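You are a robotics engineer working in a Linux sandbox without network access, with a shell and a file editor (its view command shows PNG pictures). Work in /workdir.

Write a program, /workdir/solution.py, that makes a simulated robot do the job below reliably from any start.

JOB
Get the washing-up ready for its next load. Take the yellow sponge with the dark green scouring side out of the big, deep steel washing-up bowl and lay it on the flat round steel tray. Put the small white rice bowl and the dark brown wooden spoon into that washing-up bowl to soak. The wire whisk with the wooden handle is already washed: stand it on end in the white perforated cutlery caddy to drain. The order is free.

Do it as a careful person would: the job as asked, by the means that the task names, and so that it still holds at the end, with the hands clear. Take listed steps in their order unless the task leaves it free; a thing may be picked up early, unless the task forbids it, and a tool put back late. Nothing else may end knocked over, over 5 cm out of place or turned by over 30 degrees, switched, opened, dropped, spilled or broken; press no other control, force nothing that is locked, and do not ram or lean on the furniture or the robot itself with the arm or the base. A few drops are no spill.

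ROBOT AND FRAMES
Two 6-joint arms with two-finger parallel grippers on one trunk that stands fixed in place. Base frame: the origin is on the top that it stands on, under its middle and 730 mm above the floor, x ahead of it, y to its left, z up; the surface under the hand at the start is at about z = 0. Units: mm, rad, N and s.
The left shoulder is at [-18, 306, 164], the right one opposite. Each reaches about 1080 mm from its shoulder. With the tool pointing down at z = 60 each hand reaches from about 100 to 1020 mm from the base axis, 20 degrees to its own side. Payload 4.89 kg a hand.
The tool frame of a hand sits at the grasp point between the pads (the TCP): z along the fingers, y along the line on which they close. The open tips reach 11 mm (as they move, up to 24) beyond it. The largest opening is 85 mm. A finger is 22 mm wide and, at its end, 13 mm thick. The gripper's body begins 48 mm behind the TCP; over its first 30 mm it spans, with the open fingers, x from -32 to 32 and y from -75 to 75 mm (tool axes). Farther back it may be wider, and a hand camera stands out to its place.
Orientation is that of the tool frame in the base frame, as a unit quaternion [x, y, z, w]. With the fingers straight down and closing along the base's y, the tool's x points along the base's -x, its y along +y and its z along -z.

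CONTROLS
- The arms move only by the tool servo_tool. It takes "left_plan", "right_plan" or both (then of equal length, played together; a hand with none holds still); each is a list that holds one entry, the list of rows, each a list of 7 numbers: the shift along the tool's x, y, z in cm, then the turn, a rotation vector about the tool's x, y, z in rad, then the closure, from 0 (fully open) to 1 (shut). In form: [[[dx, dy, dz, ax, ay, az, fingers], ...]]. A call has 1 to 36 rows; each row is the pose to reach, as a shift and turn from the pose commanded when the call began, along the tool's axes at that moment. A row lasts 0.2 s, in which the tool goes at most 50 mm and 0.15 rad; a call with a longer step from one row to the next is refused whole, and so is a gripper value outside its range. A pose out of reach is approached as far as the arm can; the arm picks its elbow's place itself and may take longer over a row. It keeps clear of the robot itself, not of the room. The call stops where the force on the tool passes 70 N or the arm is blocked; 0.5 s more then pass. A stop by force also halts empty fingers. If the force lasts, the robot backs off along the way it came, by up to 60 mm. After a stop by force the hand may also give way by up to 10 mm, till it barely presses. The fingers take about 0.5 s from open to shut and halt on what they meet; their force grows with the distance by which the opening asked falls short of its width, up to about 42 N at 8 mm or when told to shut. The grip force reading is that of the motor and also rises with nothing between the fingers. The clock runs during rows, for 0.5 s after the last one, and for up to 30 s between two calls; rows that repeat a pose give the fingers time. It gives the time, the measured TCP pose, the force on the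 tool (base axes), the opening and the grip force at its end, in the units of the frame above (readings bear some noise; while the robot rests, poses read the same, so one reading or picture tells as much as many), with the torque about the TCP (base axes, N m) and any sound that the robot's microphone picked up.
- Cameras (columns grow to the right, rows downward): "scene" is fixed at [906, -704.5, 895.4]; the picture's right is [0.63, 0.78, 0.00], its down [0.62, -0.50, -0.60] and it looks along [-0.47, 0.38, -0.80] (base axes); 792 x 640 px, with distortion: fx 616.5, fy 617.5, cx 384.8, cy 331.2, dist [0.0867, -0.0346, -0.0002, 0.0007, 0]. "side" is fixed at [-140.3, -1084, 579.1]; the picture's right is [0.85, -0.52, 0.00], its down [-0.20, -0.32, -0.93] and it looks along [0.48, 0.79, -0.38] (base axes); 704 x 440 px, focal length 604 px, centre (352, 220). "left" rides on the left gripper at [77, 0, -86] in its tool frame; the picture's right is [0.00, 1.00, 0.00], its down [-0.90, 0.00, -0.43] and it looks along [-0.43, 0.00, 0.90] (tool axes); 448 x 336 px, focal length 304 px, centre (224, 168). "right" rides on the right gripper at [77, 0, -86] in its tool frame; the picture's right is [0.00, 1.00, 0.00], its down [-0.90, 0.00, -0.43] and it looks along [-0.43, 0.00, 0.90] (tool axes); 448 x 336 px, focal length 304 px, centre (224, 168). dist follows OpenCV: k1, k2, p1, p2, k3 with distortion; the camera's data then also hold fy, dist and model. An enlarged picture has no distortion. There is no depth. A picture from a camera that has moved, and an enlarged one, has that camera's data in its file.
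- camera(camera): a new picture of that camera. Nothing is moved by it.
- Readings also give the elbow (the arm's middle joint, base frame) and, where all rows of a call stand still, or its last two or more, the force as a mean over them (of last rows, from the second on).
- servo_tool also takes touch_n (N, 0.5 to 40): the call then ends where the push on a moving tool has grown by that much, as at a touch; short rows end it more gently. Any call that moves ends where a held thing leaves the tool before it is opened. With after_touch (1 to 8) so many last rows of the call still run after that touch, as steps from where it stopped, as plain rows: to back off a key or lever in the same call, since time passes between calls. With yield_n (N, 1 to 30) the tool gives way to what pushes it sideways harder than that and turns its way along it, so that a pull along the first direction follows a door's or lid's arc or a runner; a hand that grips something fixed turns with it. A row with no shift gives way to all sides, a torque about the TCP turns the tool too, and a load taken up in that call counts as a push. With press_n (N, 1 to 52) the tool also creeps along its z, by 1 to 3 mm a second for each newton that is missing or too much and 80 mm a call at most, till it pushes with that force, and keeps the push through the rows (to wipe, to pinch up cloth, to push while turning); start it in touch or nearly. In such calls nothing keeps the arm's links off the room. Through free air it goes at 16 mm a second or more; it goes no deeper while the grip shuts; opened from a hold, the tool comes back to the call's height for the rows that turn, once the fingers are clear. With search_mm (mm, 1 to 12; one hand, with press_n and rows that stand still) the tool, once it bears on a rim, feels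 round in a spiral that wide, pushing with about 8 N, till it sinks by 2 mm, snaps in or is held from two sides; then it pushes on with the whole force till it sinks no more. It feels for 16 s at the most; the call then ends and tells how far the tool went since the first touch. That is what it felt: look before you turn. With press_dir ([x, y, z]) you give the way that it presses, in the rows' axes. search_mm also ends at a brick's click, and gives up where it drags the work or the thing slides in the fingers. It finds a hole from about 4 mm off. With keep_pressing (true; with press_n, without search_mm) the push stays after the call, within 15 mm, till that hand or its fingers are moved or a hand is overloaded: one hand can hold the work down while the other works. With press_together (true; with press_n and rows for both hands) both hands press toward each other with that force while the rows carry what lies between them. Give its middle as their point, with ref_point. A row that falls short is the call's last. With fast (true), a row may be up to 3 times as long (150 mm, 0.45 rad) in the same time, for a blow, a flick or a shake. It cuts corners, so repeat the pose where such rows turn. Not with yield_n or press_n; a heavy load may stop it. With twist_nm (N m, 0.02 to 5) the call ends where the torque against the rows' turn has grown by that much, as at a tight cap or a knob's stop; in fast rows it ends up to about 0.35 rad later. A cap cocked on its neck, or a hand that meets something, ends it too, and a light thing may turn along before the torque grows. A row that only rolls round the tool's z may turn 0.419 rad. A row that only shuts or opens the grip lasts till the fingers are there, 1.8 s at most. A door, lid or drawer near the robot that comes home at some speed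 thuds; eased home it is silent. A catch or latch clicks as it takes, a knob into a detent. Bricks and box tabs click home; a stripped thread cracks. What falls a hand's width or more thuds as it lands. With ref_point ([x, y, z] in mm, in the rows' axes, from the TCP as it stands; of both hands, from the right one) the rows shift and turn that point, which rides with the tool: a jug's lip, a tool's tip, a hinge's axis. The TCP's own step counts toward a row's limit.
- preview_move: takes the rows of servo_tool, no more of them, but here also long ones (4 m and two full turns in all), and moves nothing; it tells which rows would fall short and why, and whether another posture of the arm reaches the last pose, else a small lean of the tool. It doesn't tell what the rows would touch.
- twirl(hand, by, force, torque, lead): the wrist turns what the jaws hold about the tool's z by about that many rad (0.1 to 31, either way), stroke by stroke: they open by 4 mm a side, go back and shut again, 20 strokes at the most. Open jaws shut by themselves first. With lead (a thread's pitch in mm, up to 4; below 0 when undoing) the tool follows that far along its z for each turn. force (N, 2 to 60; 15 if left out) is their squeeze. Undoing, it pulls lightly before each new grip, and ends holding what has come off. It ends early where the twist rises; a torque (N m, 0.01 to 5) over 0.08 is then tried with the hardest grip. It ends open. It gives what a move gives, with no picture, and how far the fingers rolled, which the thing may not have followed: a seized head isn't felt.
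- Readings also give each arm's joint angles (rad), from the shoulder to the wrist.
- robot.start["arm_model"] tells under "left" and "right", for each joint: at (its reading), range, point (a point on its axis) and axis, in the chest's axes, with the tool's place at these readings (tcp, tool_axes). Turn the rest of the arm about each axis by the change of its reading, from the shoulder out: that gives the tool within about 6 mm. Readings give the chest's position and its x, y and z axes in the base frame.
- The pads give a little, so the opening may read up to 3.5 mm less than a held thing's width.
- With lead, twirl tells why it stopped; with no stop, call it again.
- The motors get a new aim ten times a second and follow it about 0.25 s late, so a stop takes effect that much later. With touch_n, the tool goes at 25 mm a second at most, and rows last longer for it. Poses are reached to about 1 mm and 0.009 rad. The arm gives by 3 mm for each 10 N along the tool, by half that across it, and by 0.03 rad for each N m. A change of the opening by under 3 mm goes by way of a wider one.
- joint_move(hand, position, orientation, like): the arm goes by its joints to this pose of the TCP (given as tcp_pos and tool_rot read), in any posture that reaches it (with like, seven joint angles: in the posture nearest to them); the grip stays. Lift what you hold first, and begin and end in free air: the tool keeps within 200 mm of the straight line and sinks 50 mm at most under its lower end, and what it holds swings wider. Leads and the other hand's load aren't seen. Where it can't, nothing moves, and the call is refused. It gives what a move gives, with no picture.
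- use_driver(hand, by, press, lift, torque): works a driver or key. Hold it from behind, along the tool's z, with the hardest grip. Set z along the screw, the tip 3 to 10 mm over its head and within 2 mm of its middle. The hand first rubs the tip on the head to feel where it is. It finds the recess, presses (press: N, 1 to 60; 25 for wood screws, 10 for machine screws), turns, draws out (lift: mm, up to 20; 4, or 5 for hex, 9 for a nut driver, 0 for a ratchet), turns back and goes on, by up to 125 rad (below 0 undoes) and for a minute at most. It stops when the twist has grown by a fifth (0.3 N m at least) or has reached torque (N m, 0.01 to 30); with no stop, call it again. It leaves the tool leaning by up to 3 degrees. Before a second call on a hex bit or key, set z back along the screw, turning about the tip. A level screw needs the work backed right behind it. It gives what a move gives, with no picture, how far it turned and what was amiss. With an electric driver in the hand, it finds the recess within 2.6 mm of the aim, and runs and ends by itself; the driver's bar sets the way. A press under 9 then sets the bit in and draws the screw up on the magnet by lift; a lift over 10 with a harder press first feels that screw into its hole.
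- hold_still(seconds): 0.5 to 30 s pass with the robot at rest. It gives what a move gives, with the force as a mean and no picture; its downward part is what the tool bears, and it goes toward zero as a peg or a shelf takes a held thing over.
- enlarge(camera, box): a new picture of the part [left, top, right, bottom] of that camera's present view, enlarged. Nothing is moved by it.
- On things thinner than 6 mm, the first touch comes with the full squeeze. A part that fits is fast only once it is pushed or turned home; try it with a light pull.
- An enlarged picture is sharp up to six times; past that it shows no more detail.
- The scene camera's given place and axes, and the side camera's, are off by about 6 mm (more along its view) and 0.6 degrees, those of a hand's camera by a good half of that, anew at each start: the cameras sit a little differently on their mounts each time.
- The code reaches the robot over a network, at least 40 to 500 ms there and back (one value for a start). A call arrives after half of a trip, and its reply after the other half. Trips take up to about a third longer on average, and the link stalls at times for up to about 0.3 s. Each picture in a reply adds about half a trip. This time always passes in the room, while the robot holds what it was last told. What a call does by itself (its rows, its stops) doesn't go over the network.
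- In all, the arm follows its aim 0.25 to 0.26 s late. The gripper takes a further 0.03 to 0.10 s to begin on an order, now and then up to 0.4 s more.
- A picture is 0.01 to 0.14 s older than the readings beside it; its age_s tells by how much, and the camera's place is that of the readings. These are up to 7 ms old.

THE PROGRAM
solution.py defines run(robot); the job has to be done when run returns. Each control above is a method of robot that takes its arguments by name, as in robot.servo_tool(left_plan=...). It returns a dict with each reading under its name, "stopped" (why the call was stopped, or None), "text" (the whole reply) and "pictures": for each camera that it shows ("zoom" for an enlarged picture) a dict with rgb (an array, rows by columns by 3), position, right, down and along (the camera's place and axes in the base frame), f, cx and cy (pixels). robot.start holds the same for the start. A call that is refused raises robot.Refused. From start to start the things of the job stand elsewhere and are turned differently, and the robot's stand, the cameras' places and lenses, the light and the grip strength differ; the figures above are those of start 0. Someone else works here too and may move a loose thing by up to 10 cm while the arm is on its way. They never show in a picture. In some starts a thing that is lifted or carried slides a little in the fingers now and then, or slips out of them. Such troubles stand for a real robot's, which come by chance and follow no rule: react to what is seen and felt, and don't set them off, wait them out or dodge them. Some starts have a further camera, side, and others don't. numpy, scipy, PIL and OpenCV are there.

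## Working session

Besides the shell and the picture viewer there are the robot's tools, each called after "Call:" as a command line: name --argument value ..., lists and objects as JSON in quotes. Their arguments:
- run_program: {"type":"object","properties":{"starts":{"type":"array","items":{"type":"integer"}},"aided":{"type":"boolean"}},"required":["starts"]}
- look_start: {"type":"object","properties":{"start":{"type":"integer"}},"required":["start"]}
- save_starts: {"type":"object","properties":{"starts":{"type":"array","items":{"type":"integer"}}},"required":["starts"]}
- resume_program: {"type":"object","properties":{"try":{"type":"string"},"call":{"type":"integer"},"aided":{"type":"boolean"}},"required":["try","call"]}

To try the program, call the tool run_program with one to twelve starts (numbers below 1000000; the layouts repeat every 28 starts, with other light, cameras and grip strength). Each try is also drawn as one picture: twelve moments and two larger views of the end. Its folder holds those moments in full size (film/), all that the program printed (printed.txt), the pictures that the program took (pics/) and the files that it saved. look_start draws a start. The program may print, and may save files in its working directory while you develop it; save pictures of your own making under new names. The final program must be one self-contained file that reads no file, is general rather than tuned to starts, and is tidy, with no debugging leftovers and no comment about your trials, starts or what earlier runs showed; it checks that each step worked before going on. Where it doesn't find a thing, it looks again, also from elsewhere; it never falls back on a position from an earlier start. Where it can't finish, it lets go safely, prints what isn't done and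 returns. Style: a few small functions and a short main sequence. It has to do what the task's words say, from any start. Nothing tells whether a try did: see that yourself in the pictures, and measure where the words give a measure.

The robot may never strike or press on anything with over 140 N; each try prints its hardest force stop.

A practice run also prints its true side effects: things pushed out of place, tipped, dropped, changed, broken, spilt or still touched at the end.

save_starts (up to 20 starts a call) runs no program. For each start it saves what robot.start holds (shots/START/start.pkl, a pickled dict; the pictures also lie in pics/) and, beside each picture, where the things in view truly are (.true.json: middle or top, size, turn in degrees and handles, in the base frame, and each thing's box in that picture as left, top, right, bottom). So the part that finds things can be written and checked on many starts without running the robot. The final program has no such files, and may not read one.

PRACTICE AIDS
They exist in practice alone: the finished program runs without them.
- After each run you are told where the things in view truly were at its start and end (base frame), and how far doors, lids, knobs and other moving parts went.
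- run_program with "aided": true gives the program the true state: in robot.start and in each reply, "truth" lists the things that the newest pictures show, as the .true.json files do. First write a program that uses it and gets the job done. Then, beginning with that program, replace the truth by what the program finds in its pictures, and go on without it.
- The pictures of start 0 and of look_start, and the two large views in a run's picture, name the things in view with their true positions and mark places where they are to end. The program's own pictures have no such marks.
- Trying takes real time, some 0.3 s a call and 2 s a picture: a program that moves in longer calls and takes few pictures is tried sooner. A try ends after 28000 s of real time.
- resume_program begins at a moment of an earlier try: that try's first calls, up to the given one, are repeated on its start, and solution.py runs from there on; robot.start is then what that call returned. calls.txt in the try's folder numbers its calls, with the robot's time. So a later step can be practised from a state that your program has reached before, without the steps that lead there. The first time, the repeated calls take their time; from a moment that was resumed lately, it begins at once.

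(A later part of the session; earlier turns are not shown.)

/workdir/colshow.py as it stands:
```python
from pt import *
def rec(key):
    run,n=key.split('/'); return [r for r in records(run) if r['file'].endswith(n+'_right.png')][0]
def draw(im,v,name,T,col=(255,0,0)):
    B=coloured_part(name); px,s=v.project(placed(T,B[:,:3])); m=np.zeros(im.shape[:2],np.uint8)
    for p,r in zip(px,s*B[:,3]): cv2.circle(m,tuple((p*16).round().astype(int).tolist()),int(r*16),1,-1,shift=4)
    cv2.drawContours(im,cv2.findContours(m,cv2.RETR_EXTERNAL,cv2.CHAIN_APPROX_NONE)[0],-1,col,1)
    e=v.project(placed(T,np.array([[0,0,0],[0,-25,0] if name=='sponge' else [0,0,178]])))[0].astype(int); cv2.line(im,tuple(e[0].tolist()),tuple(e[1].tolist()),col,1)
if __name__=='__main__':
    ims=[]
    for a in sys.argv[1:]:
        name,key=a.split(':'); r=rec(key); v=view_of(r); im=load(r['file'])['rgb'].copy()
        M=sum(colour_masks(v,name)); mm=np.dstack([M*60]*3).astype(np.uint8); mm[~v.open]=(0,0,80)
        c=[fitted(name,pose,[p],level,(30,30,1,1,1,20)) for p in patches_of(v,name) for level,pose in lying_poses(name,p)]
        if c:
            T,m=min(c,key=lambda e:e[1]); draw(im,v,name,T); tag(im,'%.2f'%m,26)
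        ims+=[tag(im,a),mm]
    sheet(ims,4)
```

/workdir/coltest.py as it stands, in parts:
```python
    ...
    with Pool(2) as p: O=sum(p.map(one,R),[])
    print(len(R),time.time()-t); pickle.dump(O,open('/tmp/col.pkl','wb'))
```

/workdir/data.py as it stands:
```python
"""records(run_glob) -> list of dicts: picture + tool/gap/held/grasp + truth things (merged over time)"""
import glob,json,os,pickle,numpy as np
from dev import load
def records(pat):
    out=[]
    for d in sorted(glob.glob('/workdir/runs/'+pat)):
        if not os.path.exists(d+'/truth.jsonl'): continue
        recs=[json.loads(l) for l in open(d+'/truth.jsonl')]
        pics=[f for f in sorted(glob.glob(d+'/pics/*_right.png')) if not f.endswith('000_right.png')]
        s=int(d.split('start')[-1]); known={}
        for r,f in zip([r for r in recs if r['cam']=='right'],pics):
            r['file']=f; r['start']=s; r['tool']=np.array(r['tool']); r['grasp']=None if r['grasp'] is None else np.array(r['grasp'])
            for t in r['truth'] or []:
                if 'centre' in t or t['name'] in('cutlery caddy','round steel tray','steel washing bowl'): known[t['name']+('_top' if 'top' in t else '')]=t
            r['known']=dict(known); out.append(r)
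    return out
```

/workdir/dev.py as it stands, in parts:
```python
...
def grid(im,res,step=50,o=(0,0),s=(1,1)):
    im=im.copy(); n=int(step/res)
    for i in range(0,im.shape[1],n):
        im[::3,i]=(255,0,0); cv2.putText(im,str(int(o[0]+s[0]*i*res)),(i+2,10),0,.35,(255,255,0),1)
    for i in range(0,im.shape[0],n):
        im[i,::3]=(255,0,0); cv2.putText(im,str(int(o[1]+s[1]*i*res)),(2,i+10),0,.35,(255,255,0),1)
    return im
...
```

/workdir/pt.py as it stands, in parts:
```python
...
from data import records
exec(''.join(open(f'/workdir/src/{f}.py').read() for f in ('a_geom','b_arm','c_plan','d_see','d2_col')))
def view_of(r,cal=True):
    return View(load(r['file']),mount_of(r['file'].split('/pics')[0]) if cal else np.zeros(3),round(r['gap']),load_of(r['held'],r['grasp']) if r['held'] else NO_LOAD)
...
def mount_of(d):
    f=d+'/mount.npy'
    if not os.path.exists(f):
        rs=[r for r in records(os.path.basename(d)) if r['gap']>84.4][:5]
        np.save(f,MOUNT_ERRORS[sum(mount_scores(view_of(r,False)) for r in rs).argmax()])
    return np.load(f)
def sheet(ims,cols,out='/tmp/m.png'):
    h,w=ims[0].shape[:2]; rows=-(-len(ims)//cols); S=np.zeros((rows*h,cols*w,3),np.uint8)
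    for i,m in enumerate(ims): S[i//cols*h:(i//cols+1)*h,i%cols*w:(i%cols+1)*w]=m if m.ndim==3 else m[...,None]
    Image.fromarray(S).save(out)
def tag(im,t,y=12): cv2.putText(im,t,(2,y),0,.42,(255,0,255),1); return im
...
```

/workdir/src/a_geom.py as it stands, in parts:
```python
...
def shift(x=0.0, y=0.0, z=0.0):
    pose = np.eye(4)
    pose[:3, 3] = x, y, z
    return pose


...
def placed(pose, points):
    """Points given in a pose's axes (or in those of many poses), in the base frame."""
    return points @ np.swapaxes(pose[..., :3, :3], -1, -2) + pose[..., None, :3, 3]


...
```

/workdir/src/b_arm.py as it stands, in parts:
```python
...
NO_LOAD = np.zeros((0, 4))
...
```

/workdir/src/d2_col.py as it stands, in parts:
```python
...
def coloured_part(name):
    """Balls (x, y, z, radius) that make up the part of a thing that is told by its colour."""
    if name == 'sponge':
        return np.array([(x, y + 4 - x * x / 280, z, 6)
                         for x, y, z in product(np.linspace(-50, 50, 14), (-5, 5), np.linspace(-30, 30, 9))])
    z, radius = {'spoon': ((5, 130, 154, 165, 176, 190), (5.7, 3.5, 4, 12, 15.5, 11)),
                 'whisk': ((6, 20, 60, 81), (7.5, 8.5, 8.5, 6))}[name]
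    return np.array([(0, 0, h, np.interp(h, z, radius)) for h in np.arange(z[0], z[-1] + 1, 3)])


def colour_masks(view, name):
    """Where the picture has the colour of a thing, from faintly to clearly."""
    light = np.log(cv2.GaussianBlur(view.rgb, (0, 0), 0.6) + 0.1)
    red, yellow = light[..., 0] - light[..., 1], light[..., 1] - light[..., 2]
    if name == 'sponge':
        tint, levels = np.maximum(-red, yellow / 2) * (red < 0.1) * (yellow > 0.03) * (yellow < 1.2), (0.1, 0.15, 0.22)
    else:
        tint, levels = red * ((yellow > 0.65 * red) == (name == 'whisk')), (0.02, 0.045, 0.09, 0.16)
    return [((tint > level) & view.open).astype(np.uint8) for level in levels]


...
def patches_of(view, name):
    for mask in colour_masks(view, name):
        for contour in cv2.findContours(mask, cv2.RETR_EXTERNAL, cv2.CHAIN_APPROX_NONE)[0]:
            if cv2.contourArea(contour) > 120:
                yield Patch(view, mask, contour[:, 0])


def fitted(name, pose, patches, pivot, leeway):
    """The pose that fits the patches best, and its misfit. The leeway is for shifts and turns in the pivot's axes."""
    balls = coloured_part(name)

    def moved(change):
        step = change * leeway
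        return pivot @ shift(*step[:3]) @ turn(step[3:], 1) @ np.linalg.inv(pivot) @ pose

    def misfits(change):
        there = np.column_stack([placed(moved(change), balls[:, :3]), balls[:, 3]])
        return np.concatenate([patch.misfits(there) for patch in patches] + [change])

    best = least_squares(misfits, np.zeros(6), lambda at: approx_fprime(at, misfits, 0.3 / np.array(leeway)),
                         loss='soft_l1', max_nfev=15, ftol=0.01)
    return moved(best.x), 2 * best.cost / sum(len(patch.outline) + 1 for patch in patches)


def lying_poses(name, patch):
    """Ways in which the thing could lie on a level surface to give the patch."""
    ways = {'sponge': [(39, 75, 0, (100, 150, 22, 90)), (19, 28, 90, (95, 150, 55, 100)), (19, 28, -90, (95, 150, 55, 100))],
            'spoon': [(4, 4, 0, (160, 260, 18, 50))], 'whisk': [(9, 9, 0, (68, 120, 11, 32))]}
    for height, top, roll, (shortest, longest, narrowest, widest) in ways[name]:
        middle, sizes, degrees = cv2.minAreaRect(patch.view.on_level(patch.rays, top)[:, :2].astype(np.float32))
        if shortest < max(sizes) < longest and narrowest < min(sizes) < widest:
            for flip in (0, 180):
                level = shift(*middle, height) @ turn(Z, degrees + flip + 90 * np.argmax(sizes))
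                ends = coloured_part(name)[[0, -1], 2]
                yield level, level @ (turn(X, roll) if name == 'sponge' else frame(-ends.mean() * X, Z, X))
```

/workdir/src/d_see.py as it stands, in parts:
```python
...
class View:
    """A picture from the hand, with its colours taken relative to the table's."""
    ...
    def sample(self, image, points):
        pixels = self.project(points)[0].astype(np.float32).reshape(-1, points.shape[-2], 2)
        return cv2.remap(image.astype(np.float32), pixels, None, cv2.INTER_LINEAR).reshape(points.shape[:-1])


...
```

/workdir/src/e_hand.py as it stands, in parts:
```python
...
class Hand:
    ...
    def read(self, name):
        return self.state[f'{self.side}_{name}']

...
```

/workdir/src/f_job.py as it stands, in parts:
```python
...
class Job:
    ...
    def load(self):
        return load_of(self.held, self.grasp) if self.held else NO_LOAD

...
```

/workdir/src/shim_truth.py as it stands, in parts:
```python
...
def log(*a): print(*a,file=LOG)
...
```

View /tmp/m.png

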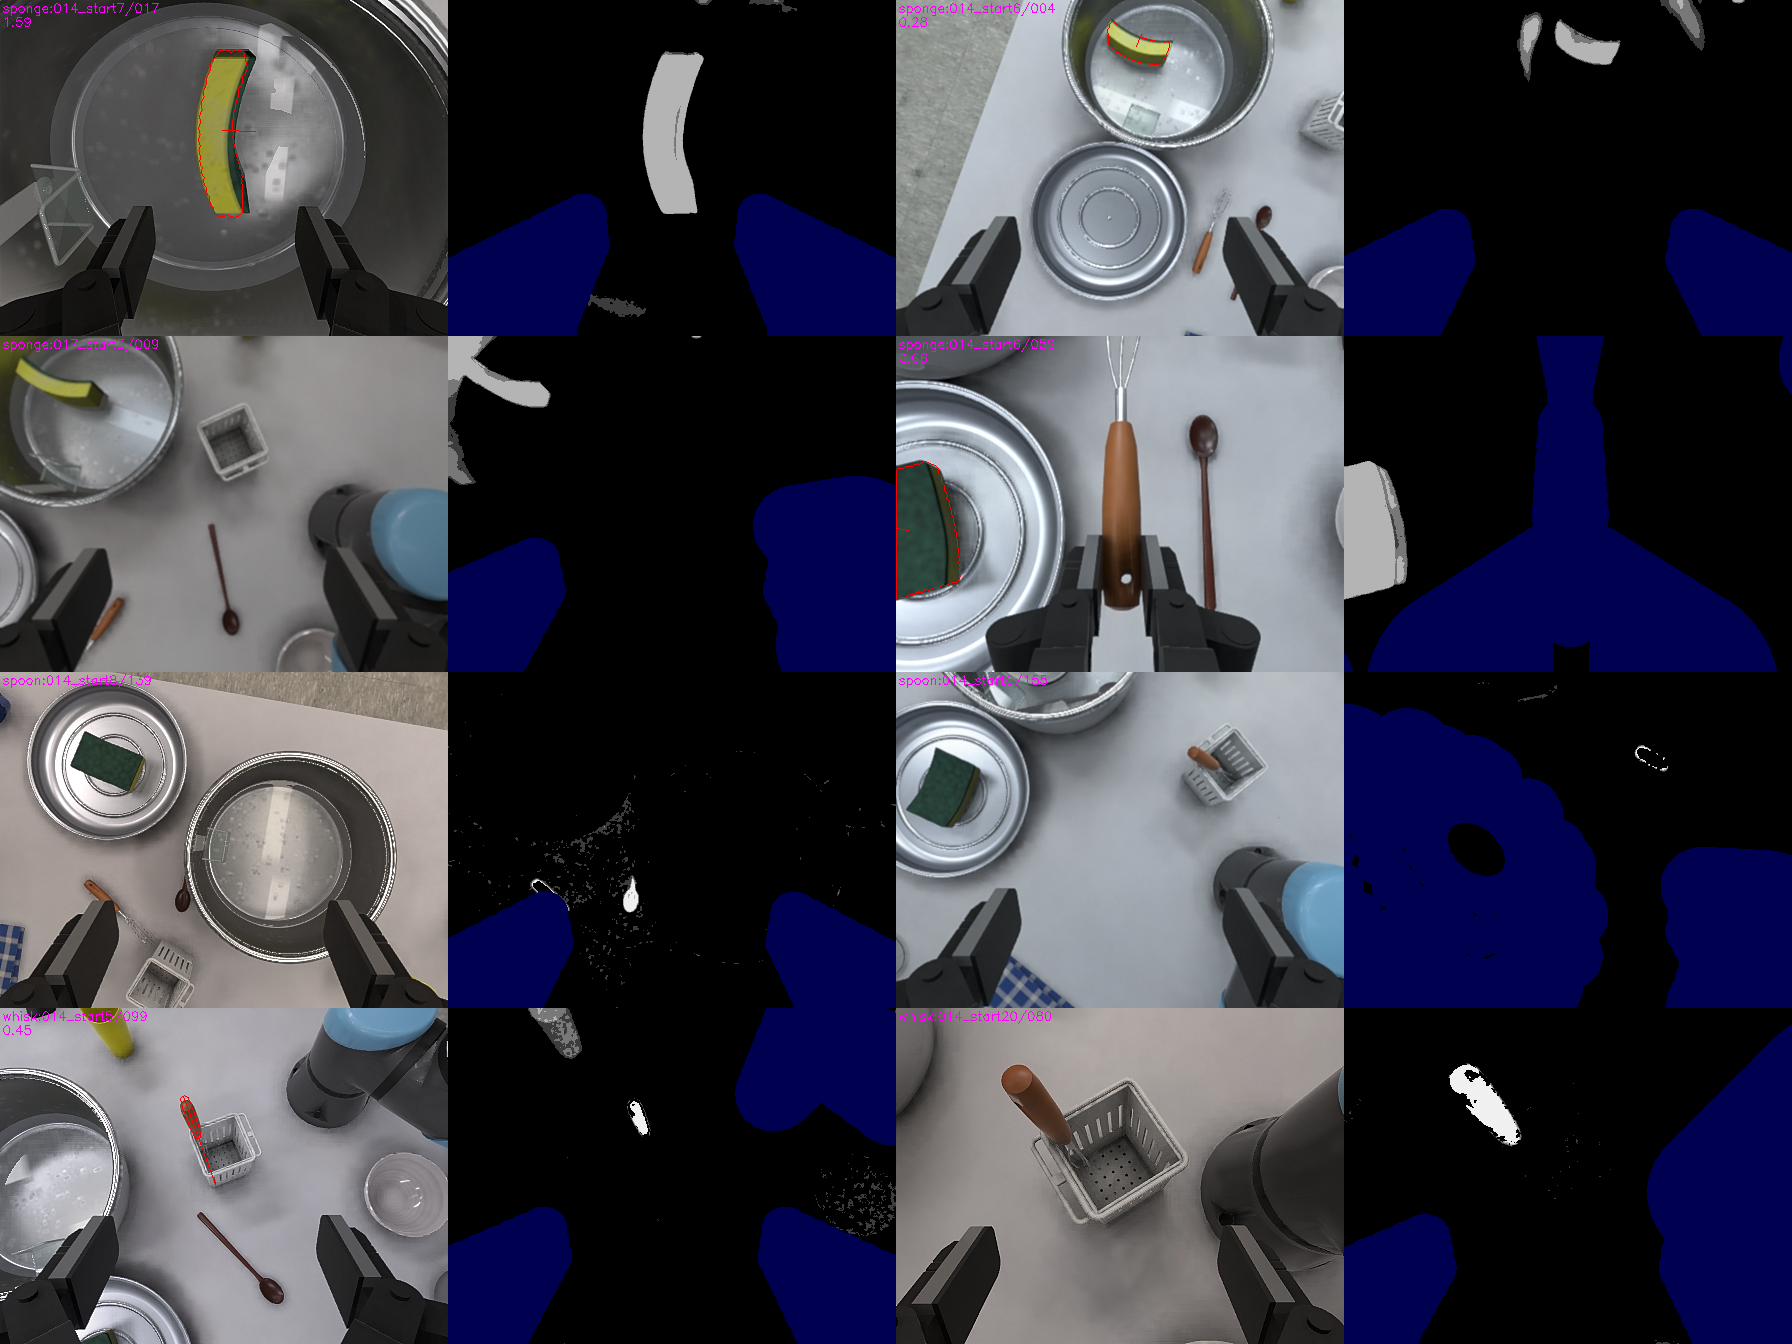

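```bash
cd /workdir; export OMP_NUM_THREADS=1 OPENBLAS_NUM_THREADS=1; cat > /tmp/t2.py <<'E'
import sys; sys.path.insert(0,'/workdir')
import pt
from pt import *
from colshow import rec
from scipy.optimize import minimize
keys='014_start7/017 014_start5/019 014_start13/019 014_start6/004 014_start12/016 014_start16/044 014_start20/042 014_start18/042 014_start5/012 017_start0/004'.split()
V=[view_of(rec(k)) for k in keys]
def model(p):
    hx,hy,hz,R=p
    g=np.array(list(product(np.linspace(-1,1,21),np.linspace(-1,1,4),np.linspace(-1,1,13))))
    g=g[(np.abs(g)==1).sum(1)>1]*(hx,hy,hz)
    a=g[:,0]/R
    return np.column_stack([(R+g[:,1])*np.sin(a),(R+g[:,1])*np.cos(a)-R,g[:,2],np.full(len(g),3)])
B=model((53,10,33,140)); pt.coloured_part=lambda n:B
S=[]
for v in V:
    c=[(*fitted('sponge',pose,[p],level,(30,30,1,1,1,20)),p) for p in patches_of(v,'sponge') for level,pose in lying_poses('sponge',p)]
    S.append(min(c,key=lambda e:e[1]))
print([round(s[1],2) for s in S])
def cost(p):
    global B
    B=model(p); c=[fitted('sponge',T,[pa],shift(*T[:3,3]),(30,30,1,1,1,20))[1] for T,m,pa in S]; cost.c=c; return np.mean(c)
r=minimize(cost,(53,10,33,140),method='Nelder-Mead',options=dict(maxfev=90,initial_simplex=np.array((53,10,33,140))+np.vstack([np.zeros(4),np.diag([2,1.5,2,-25])])))
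print(r.x,r.fun,np.round(cost.c,2),len(B),[s[0][2,3].round() for s in S])
E
python3 /tmp/t2.py
cat > /tmp/t3.py <<'E'
import sys; sys.path.insert(0,'/workdir')
from pt import *
import pickle
O=[x for x in pickle.load(open('/tmp/col.pkl','rb')) if x['name']=='whisk' and x['vis']>.97]
R={r['file']:r for r in records('017_*')+records('014_*')}
F=[]
for x in O:
    c=[c for c in x['c'] if c[3]<15 and c[1][:3,2]@x['true'][:3,2]>0]; w=[c for c in x['c'] if c[3]<15 and c[1][:3,2]@x['true'][:3,2]<0]
    if not c or not w: continue
    c=min(c,key=lambda e:e[0]); w=min(w,key=lambda e:e[0]); v=view_of(R[x['file']]); g=np.log(v.rgb.mean(2)+.2); f=[]
    for T in (c[1],w[1]):
        def patch(z,y):
            P=np.array([[(0,b,a) for b in y] for a in z],float); P=placed(T,P.reshape(-1,3)).reshape(P.shape)
            return v.sample(g,P),v.sample(v.inner,P)>.99
        hole=patch(np.arange(10,14.1,1),[-1,0,1])[0].mean()-patch(np.r_[5,6,19,20],[-1,0,1])[0].mean()
        A,ok=patch(np.arange(90,172,2.),np.arange(-12,12.1,1.5))
        lat=np.abs(A[1:-1,2:]+A[1:-1,:-2]-2*A[1:-1,1:-1]); okk=ok[1:-1,1:-1]
        rows=(lat*okk).mean(1)
        inner=np.abs(np.diff(A,2,axis=1)); 
        A2,ok2=patch(np.arange(90,172,2.),np.arange(-24,24.1,1.5)); l2=np.abs(np.diff(A2,2,axis=1)); zz=np.arange(90,172,2.)[:,None]; yy=np.arange(-24,24.1,1.5)[None,1:-1]
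        ins=np.abs(yy)<=np.interp(zz,(104,135),(3,10)); okm=ok2[:,1:-1]
        wire=(np.tanh(l2/.08)*(ins&okm)).sum()/max((ins&okm).sum(),30)-(np.tanh(l2/.08)*(~ins&okm)).sum()/max((~ins&okm).sum(),30)
        f.append((hole,rows.mean(),wire,ok.mean()))
    F.append((x['h'],w[0]-c[0],f[1][0]-f[0][0],f[0][1]-f[1][1],f[0][2],f[1][2],f[0][3],x['file'][14:-10]))
for e in sorted(F,key=lambda e:e[4]-e[5])[:22]: print(np.round(e[:7],3),e[7])
A=np.array([e[:7] for e in F]); print(len(A),(A[:,1:4]<0).sum(0),np.percentile(A,[0,10,50,90,100],axis=0).round(3))
E
python3 /tmp/t3.py
```

```text
[np.float64(0.76), np.float64(0.81), np.float64(0.81), np.float64(0.37), np.float64(0.71), np.float64(0.54), np.float64(0.47), np.float64(0.4), np.float64(0.59), np.float64(0.31)]
[ 55.04072643  10.2444263   32.54722062 133.96647006] 0.30071192290898324 [0.5  0.46 0.58 0.26 0.42 0.22 0.05 0.07 0.25 0.2 ] 136 [np.float64(46.0), np.float64(47.0), np.float64(51.0), np.float64(39.0), np.float64(49.0), np.float64(25.0), np.float64(25.0), np.float64(25.0), np.float64(48.0), np.float64(39.0)]
[ 5.00134e+02  6.30000e-02  1.73000e-01 -4.00000e-03 -1.01000e-01
 -2.00000e-03  1.90000e-02] 014_start16/pics/062
[ 5.41837e+02  1.00000e-02 -3.60000e-02  6.30000e-02  2.30000e-02
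  2.00000e-03  1.00000e+00] 014_start12/pics/104
[ 5.79194e+02 -2.50000e-02  1.01000e-01  1.60000e-02  1.06000e-01
 -1.00000e-03  1.00000e+00] 017_start3/pics/016
[ 5.15723e+02 -1.40000e-02 -2.20000e-02  1.80000e-02  1.30000e-01
  7.00000e-03  1.00000e+00] 017_start3/pics/014
[ 5.78796e+02  7.00000e-03 -1.96000e-01 -8.00000e-03  2.97000e-01
  1.66000e-01  1.00000e+00] 017_start17/pics/016
[ 5.79588e+02  2.50000e-02 -5.50000e-02  2.90000e-02  1.50000e-01
  0.00000e+00  1.00000e+00] 017_start23/pics/016
[ 5.19591e+02  2.00000e-03  4.00000e-03  2.30000e-02  1.59000e-01
 -5.00000e-03  1.00000e+00] 017_start23/pics/014
[6.01864e+02 1.30000e-02 1.50000e-02 2.40000e-02 1.80000e-01 2.00000e-03
 1.00000e+00] 014_start6/pics/004
[4.98064e+02 2.80000e-02 2.14000e-01 6.10000e-02 3.73000e-01 1.68000e-01
 1.00000e+00] 014_start7/pics/009
[ 5.71926e+02  5.20000e-02  2.00000e-02  2.50000e-02  2.02000e-01
 -4.00000e-03  1.00000e+00] 017_start11/pics/016
[ 5.3343e+02 -2.2000e-02  9.6000e-02  2.5000e-02  2.2100e-01  0.0000e+00
  1.0000e+00] 017_start11/pics/009
[ 5.0593e+02 -2.8000e-02  1.2300e-01  2.4000e-02  2.2300e-01  1.0000e-03
  1.0000e+00] 017_start11/pics/014
[ 4.98397e+02  2.00000e-03 -7.00000e-03  2.70000e-02  2.70000e-01
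  4.20000e-02  1.00000e+00] 017_start17/pics/011
[ 5.98458e+02 -7.00000e-03 -1.10000e-02  3.80000e-02  2.58000e-01
  0.00000e+00  1.00000e+00] 014_start16/pics/004
[5.19435e+02 5.00000e-03 2.46000e-01 3.50000e-02 2.59000e-01 1.00000e-03
 1.00000e+00] 017_start19/pics/014
[ 5.20794e+02 -2.30000e-02  3.30000e-02  1.10000e-02  3.58000e-01
  9.90000e-02  1.00000e+00] 017_start17/pics/014
[5.36096e+02 5.00000e-03 1.70000e-01 2.90000e-02 2.63000e-01 2.00000e-03
 1.00000e+00] 014_start15/pics/006
[ 5.40569e+02 -0.00000e+00  2.40000e-02  7.60000e-02  2.61000e-01
 -2.00000e-03  1.00000e+00] 014_start8/pics/155
[ 5.01936e+02  4.00000e-03 -1.40000e-02  4.30000e-02  2.69000e-01
  5.00000e-03  1.00000e+00] 014_start9/pics/009
[ 5.58755e+02  0.00000e+00  2.00000e-03  2.21000e-01  2.67000e-01
 -3.00000e-03  1.00000e+00] 017_start10/pics/019
[ 5.59382e+02  2.30000e-02 -1.20000e-02  1.08000e-01  4.00000e-01
  1.27000e-01  1.00000e+00] 017_start0/pics/019
[ 5.41553e+02 -7.00000e-03  5.00000e-03  8.00000e-02  2.76000e-01
 -7.00000e-03  1.00000e+00] 014_start8/pics/209
73 [14 17  2] [[ 1.65795e+02 -2.80000e-02 -1.96000e-01 -8.00000e-03 -1.01000e-01
  -5.00000e-02  1.90000e-02]
 [ 2.88217e+02 -6.00000e-03 -1.20000e-02  1.90000e-02  2.06000e-01
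  -1.00000e-02  5.04000e-01]
 [ 5.15867e+02  2.40000e-02  1.01000e-01  6.40000e-02  3.76000e-01
  -1.00000e-03  1.00000e+00]
 [ 5.80777e+02  1.01000e-01  3.00000e-01  1.57000e-01  5.20000e-01
   4.10000e-02  1.00000e+00]
 [ 6.03724e+02  1.75000e-01  4.40000e-01  2.21000e-01  6.10000e-01
   1.68000e-01  1.00000e+00]]
```

```bash
cd /workdir; export OMP_NUM_THREADS=1 OPENBLAS_NUM_THREADS=1; sed -i 's/(30,30,1,1,1,20)/(30,30,.05,.05,.05,20)/g; s/(53,10,33,140)/(58,11,33,135)/g' /tmp/t2.py; sed -i 's/(39, 75, 0/(41, 77, 0/; s/(19, 28, 90, (95, 150, 55, 100)), (19, 28, -90, (95, 150, 55, 100))/(17, 34, -90, (95, 150, 55, 100))/; s|0.3 / np.array(leeway)|np.minimum(0.3 / np.array(leeway), 0.1)|' src/d2_col.py; python3 /tmp/t2.py; grep -h "scouring" -m1 runs/014_start5/truth.jsonl | head -1 | python3 -c "
import json,sys
for t in json.loads(sys.stdin.readline())['truth']:
    if 'spong' in t['name']: print(t)"; grep -h "HELD" runs/014_start*/log.txt | awk '{print $2}' | sort | uniq -c; grep -h "HELD spoon" runs/014_start{5,6,7,8,9}/log.txt | cut -c1-140 | head -40
```

```text
[np.float64(0.46), np.float64(0.62), np.float64(0.6), np.float64(0.58), np.float64(0.51), np.float64(0.32), np.float64(0.07), np.float64(0.04), np.float64(0.29), np.float64(0.27)]
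[ 56.54353557  10.80994887  33.39866601 132.04299864] 0.34389664505246864 [0.48 0.57 0.58 0.42 0.5  0.22 0.05 0.04 0.35 0.22] 136 [np.float64(41.0), np.float64(41.0), np.float64(41.0), np.float64(41.0), np.float64(41.0), np.float64(17.0), np.float64(17.0), np.float64(17.0), np.float64(41.0), np.float64(41.0)]
{'name': 'scouring sponge', 'centre': [645.0, -421.0, 41.0], 'corners': [[702.0, -441.0, 48.0], [703.0, -416.0, 20.0], [587.0, -416.0, 61.0], [587.0, -441.0, 33.0]], 'top_z': 77.0}
    153 bowl
     60 sponge
     76 spoon
     69 whisk
  HELD spoon centre in tool [-6. -1. 20.] yaw 114.0 tilt 0 expected yaw 114 tilt 0 centre [-5.  0. 22.]
  HELD spoon centre in tool [-6.  0. 21.] yaw 114.0 tilt 0 expected yaw 114 tilt 0 centre [-5.  0. 22.]
  HELD spoon centre in tool [-5. -0. 21.] yaw 90.0 tilt 24 expected yaw 90 tilt 24 centre [-5.  0. 22.]
  HELD spoon centre in tool [-6.  0. 21.] yaw 90.0 tilt 24 expected yaw 90 tilt 24 centre [-5. -0. 22.]
  HELD spoon centre in tool [-5. -0. 21.] yaw 90.0 tilt 23 expected yaw 90 tilt 24 centre [-5. -0. 22.]
  HELD spoon centre in tool [-6. -0. 21.] yaw -90.0 tilt 1 expected yaw -90 tilt 0 centre [-5. -0. 22.]
  HELD spoon centre in tool [-5.  0. 20.] yaw -90.0 tilt 1 expected yaw -90 tilt 0 centre [-5. -0. 22.]
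  HELD spoon centre in tool [-5. -0. 20.] yaw -135.0 tilt 25 expected yaw -135 tilt 24 centre [-5. -0. 22.]
  HELD spoon centre in tool [-5. -0. 20.] yaw -135.0 tilt 25 expected yaw -135 tilt 24 centre [-5. -0. 22.]
  HELD spoon centre in tool [-6.  0. 19.] yaw -135.0 tilt 24 expected yaw -135 tilt 24 centre [-5.  0. 22.]
  HELD spoon centre in tool [15.  0. 20.] yaw 148.0 tilt 0 expected yaw 148 tilt 0 centre [15. -0. 22.]
  HELD spoon centre in tool [15.  0. 21.] yaw 148.0 tilt 0 expected yaw 148 tilt 0 centre [15.  0. 22.]
  HELD spoon centre in tool [15. -0. 21.] yaw 120.0 tilt 24 expected yaw 120 tilt 24 centre [15. -0. 22.]
  HELD spoon centre in tool [14. -0. 20.] yaw 120.0 tilt 24 expected yaw 120 tilt 24 centre [15. -0. 22.]
  HELD spoon centre in tool [15. -0. 21.] yaw 120.0 tilt 23 expected yaw 120 tilt 24 centre [15.  0. 22.]
  HELD spoon centre in tool [-5. -0. 20.] yaw -89.0 tilt 0 expected yaw -89 tilt 0 centre [-5. -0. 22.]
  HELD spoon centre in tool [-5.  0. 21.] yaw -89.0 tilt 0 expected yaw -89 tilt 0 centre [-5. -0. 22.]
  HELD spoon centre in tool [-53. -21. 208.] yaw -179.0 tilt 179 expected yaw -151 tilt 16 centre [-5.  0. 22.]
  HELD spoon centre in tool [-5. -0. 20.] yaw -90.0 tilt 0 expected yaw -90 tilt 0 centre [-5.  0. 22.]
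  HELD spoon centre in tool [-4. -0. 21.] yaw -90.0 tilt 0 expected yaw -90 tilt 0 centre [-5.  0. 22.]
  HELD spoon centre in tool [-5. -0. 21.] yaw -150.0 tilt 24 expected yaw -150 tilt 24 centre [-5. -0. 22.]
  HELD spoon centre in tool [-4.  0. 20.] yaw -150.0 tilt 24 expected yaw -150 tilt 24 centre [-5.  0. 22.]
  HELD spoon centre in tool [-5. -0. 21.] yaw -150.0 tilt 24 expected yaw -150 tilt 24 centre [-5. -0. 22.]
```

```bash
cd /workdir; export OMP_NUM_THREADS=1 OPENBLAS_NUM_THREADS=1; python3 - <<'E'
s=open('/workdir/src/d2_col.py').read()
a=s.index("        return np.array([(x, y + 4"); b=s.index("    z, radius = {'spoon'")
s=s[:a]+"""        grid = np.array(list(product(*(np.linspace(-1, 1, count) for count in (21, 4, 13)))))
        angle, radius, z = (grid[(np.abs(grid) == 1).sum(axis=1) > 1] * (0.428, 11, 33.5) + 132 * Y).T
        return np.column_stack([radius * np.sin(angle), radius * np.cos(angle) - 132, z, np.full(len(z), 3)])
"""+s[b:]
s=s.replace("0.65 * red","0.53 * red")
open('/workdir/src/d2_col.py','w').write(s)
E
cat > /tmp/t4.py <<'E'
import sys; sys.path.insert(0,'/workdir')
from pt import *
from colshow import draw
ims=[]
for r in records('015_*')+records('016_*'):
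    if r['held']!='whisk': continue
    v=View(load(r['file']),mount_of(r['file'].split('/pics')[0]),round(r['gap']),NO_LOAD); im=load(r['file'])['rgb'].copy()
    T=v.tool@np.linalg.inv(r['grasp']); draw(im,v,'whisk',T,(0,255,0)); im[~v.inner]//=2
    e=[t for t in r['truth'] if 'whisk' in t['name']]
    ims.append(cv2.resize(tag(im,r['file'][14:-10]+(' tilt %s exp %.0f'%(e[0]['tilt'],np.degrees(np.arcsin(-T[2,2]))) if e else '')),(358,269)))
print(len(ims)); sheet(ims[:20],5)
E
python3 /tmp/t4.py
```

```text
57/tmp/t4.py:10: RuntimeWarning: invalid value encountered in arcsin
  ims.append(cv2.resize(tag(im,r['file'][14:-10]+(' tilt %s exp %.0f'%(e[0]['tilt'],np.degrees(np.arcsin(-T[2,2]))) if e else '')),(358,269)))
```

View /tmp/m.png

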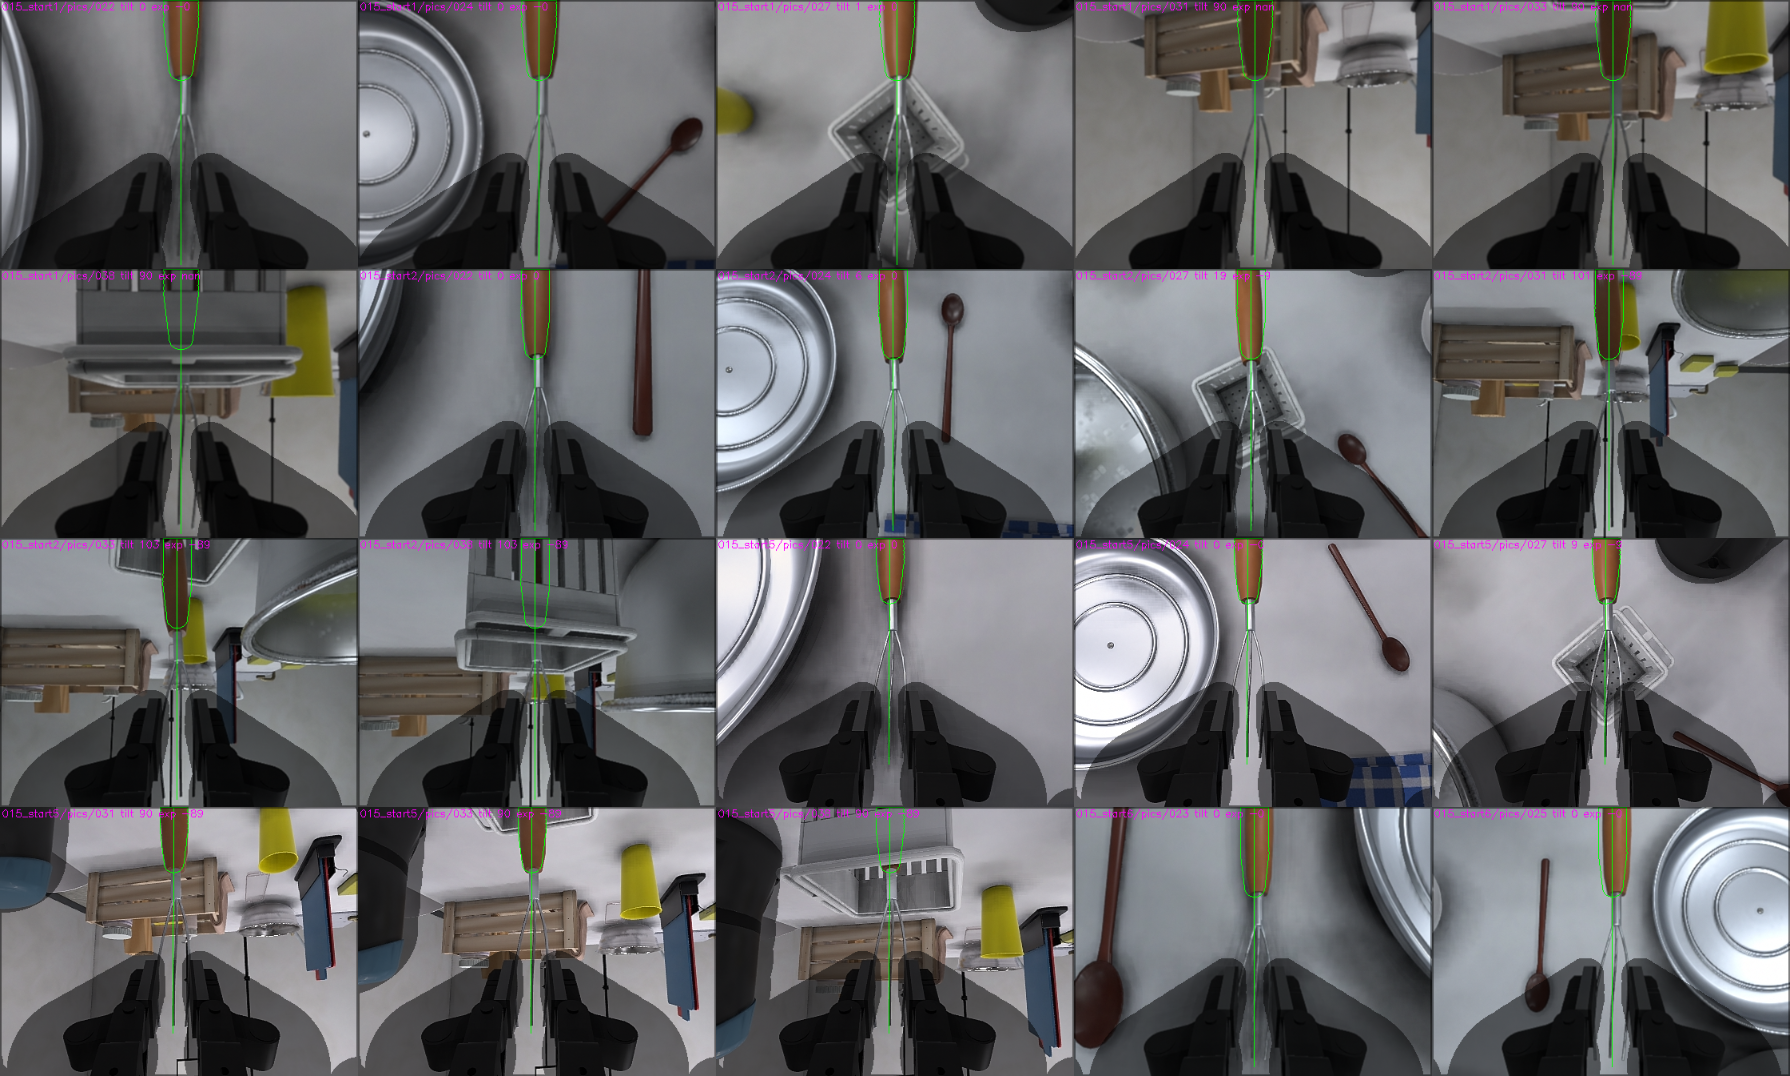

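```bash
cd /workdir; python3 - <<'E'
import re,glob,numpy as np
for f in sorted(glob.glob('runs/01[456]_*/log.txt')):
    cur=None; out=[]
    for l in open(f):
        m=re.match(r'\s+HELD (\w+) centre in tool \[(.*?)\](?: yaw (\S+) tilt (\S+) expected yaw (\S+) tilt (\S+))?',l)
        if '=====' in l and cur: out.append(cur); cur=None
        if m:
            c=np.array(m[2].split(),float)
            if cur is None: cur=[m[1],c,[]]
            cur[2].append('%d'%np.linalg.norm(c-cur[1]))
    if cur: out.append(cur)
    print(f[5:-8],' | '.join(o[0]+' '+','.join(o[2]) for o in out))
E
grep -h "gap" runs/015_start2/log.txt | sed -n '12,30p' | cut -c1-150; grep -h HELD runs/015_start2/log.txt | cut -c1-150
```

```text
014_start12 sponge 0,2,0,1,4 | whisk 0,1,3,3,2,3 | spoon 0,3,2,139 | bowl 0,8,8,8,8 | bowl 0,1,1 | bowl 0,0,1,418,442,653
014_start13 sponge 0,1,1,1,3 | whisk 0,11,11,11,11,12 | spoon 0,55,35,35,3 | bowl 0,8,8,8,8 | bowl 0,2,1 | bowl 0,0,1,419,486,593
014_start14 sponge 0,1,0,0,3 | whisk 0,1,1,0,1,1 | spoon 0,0,1,1,5 | spoon 0,1,1 | spoon 0,2,0 | spoon 0,0,1 | spoon 0,0,2 | spoon 0,1,1,513,517,689
014_start15 sponge 0,0,1,1,4 | whisk 0,1,1,1,1,1 | spoon 0,1,0,112 | bowl 0,7,7,7,7 | bowl 0,1,1 | bowl 0,1,1,417,431,595
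014_start16 sponge 0,1,1,1,3 | whisk 0,1,1,1,3,5 | spoon 0,1,3,3,3 | bowl 0,10,10,10,8 | bowl 0,0,2 | bowl 0,1,2,426,435,638
014_start18 sponge 0,1,1,1,4 | whisk 0,1,1,1,1,0 | spoon 0,1,1,1,0 | bowl 0,8,8,8,8 | bowl 0,1,0 | bowl 0,0,0,412,522,644
014_start20 sponge 0,2,2,1,4 | whisk 0,0,0,4,4,5 | spoon 0,146 | spoon 0,1,3,3,2 | bowl 0,9,9,9,9 | bowl 0,4,4 | bowl 0,1,1,428,442,653
014_start5 sponge 0,1,1,1,4 | whisk 0,1,1,1,1,1 | spoon 0,1,1,1,1 | bowl 0,23,19,19,17 | bowl 0,1,1 | bowl 0,1,1,421,441,605
014_start6 sponge 0,1,1,1,4 | whisk 0,1,1,1,1,1 | spoon 0,1,1,1,2 | bowl 0,10,10,10,9 | bowl 0,1,1 | bowl 0,1,1,468,487,709
014_start7 sponge 0,1,1,1,3 | whisk 0,1,1,0,1,1 | spoon 0,1,1,1,1 | bowl 0,49,10,11,8 | bowl 0,0,1 | bowl 0,1,1,413,403,569
014_start8 sponge 0,1,1,1,3 | whisk 0,1,216 | spoon 0,1,195 | bowl 0,9,8,9,8 | bowl 0,1,0 | bowl 0,1,1,422,476,588
014_start9 sponge 0,1,1,1,3 | whisk 0,0,0,1,0,1 | spoon 0,1,1,1,1 | bowl 0,137 | bowl 0,8,8,8,8 | bowl 0,0,1,417,509,643
015_start1 whisk 0,1,1,1,1,1
015_start12 
015_start2 whisk 0,5,8,8,10,9
015_start5 whisk 0,1,1,1,1,0
015_start6 whisk 0,0,0,1,1,1
015_start9 whisk 0,1,0,1,9,9
016_start2 whisk 0,4,4 | whisk 0,1,1 | whisk 0,51,51
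016_start6 whisk 0,0,0 | whisk 0,1,1 | whisk 0,1,1 | whisk 0,49,49 | whisk 0,49,49 | whisk 0,48,48
   42.5 12  [384.1, -312.2, 211.1] F [0.3, 0.7, -0.5] gap 18.8 19.9  
   46.6 15  [366.3, -324.6, 259.2] F [0.6, -0.1, 0.1] gap 18.8 20.2  
   50.1 14  [364.4, -324.9, 316.8] F [-0.2, -0.2, -0.7] gap 18.8 19.4  
   55.0 19 {'touch_n': 4} [364.1, -323.4, 223.3] F [0.0, -0.3, -0.6] gap 18.3 20.0  
   58.4 12 {'touch_n': 4} [364.6, -323.9, 163.9] F [0.8, -0.4, 0.1] gap 18.3 20.0  
   59.4 1 {'touch_n': 4} [364.1, -322.9, 164.0] F [0.5, -0.1, -0.7] gap 18.3 20.1  
   62.4 14 {'touch_n': 2} [366.0, -323.5, 149.9] F [-1.0, -0.1, 0.1] gap 18.3 19.8 stopped in row 12 (right hand): the force on the tool changed by as
   64.3 3  [366.0, -323.5, 149.9] F [0.9, -0.1, -0.6] gap 36.2 0.0  
   66.3 6  [364.2, -286.5, 175.2] F [0.2, 0.3, -0.7] gap 36.2 0.1  
   67.7 3  [363.0, -285.8, 197.8] F [0.3, 0.0, 0.3] gap 36.2 0.1  
   71.9 15  [403.7, -300.2, 206.1] F [-0.4, -0.6, 0.8] gap 84.8 0.2  
   73.5 3  [403.6, -300.2, 206.0] F [-1.2, 0.4, 0.4] gap 84.8 0.1  
  HELD whisk centre in tool [39.  0. 49.] yaw 95.0 tilt 0 expected yaw 95 tilt 0 centre [41.  0. 47.]
  HELD whisk centre in tool [35. -1. 53.] yaw 96.0 tilt 6 expected yaw 95 tilt 0 centre [41. -0. 47.]
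  HELD whisk centre in tool [34. -2. 55.] yaw 53.0 tilt 19 expected yaw 50 tilt 9 centre [41.  0. 47.]
  HELD whisk centre in tool [34. -1. 56.] yaw 79.0 tilt 101 expected yaw -34 tilt 90 centre [41.  0. 47.]
  HELD whisk centre in tool [32. -2. 56.] yaw 79.0 tilt 103 expected yaw 6 tilt 90 centre [41. -0. 47.]
  HELD whisk centre in tool [33. -2. 56.] yaw 80.0 tilt 103 expected yaw 120 tilt 90 centre [41.  0. 47.]
```

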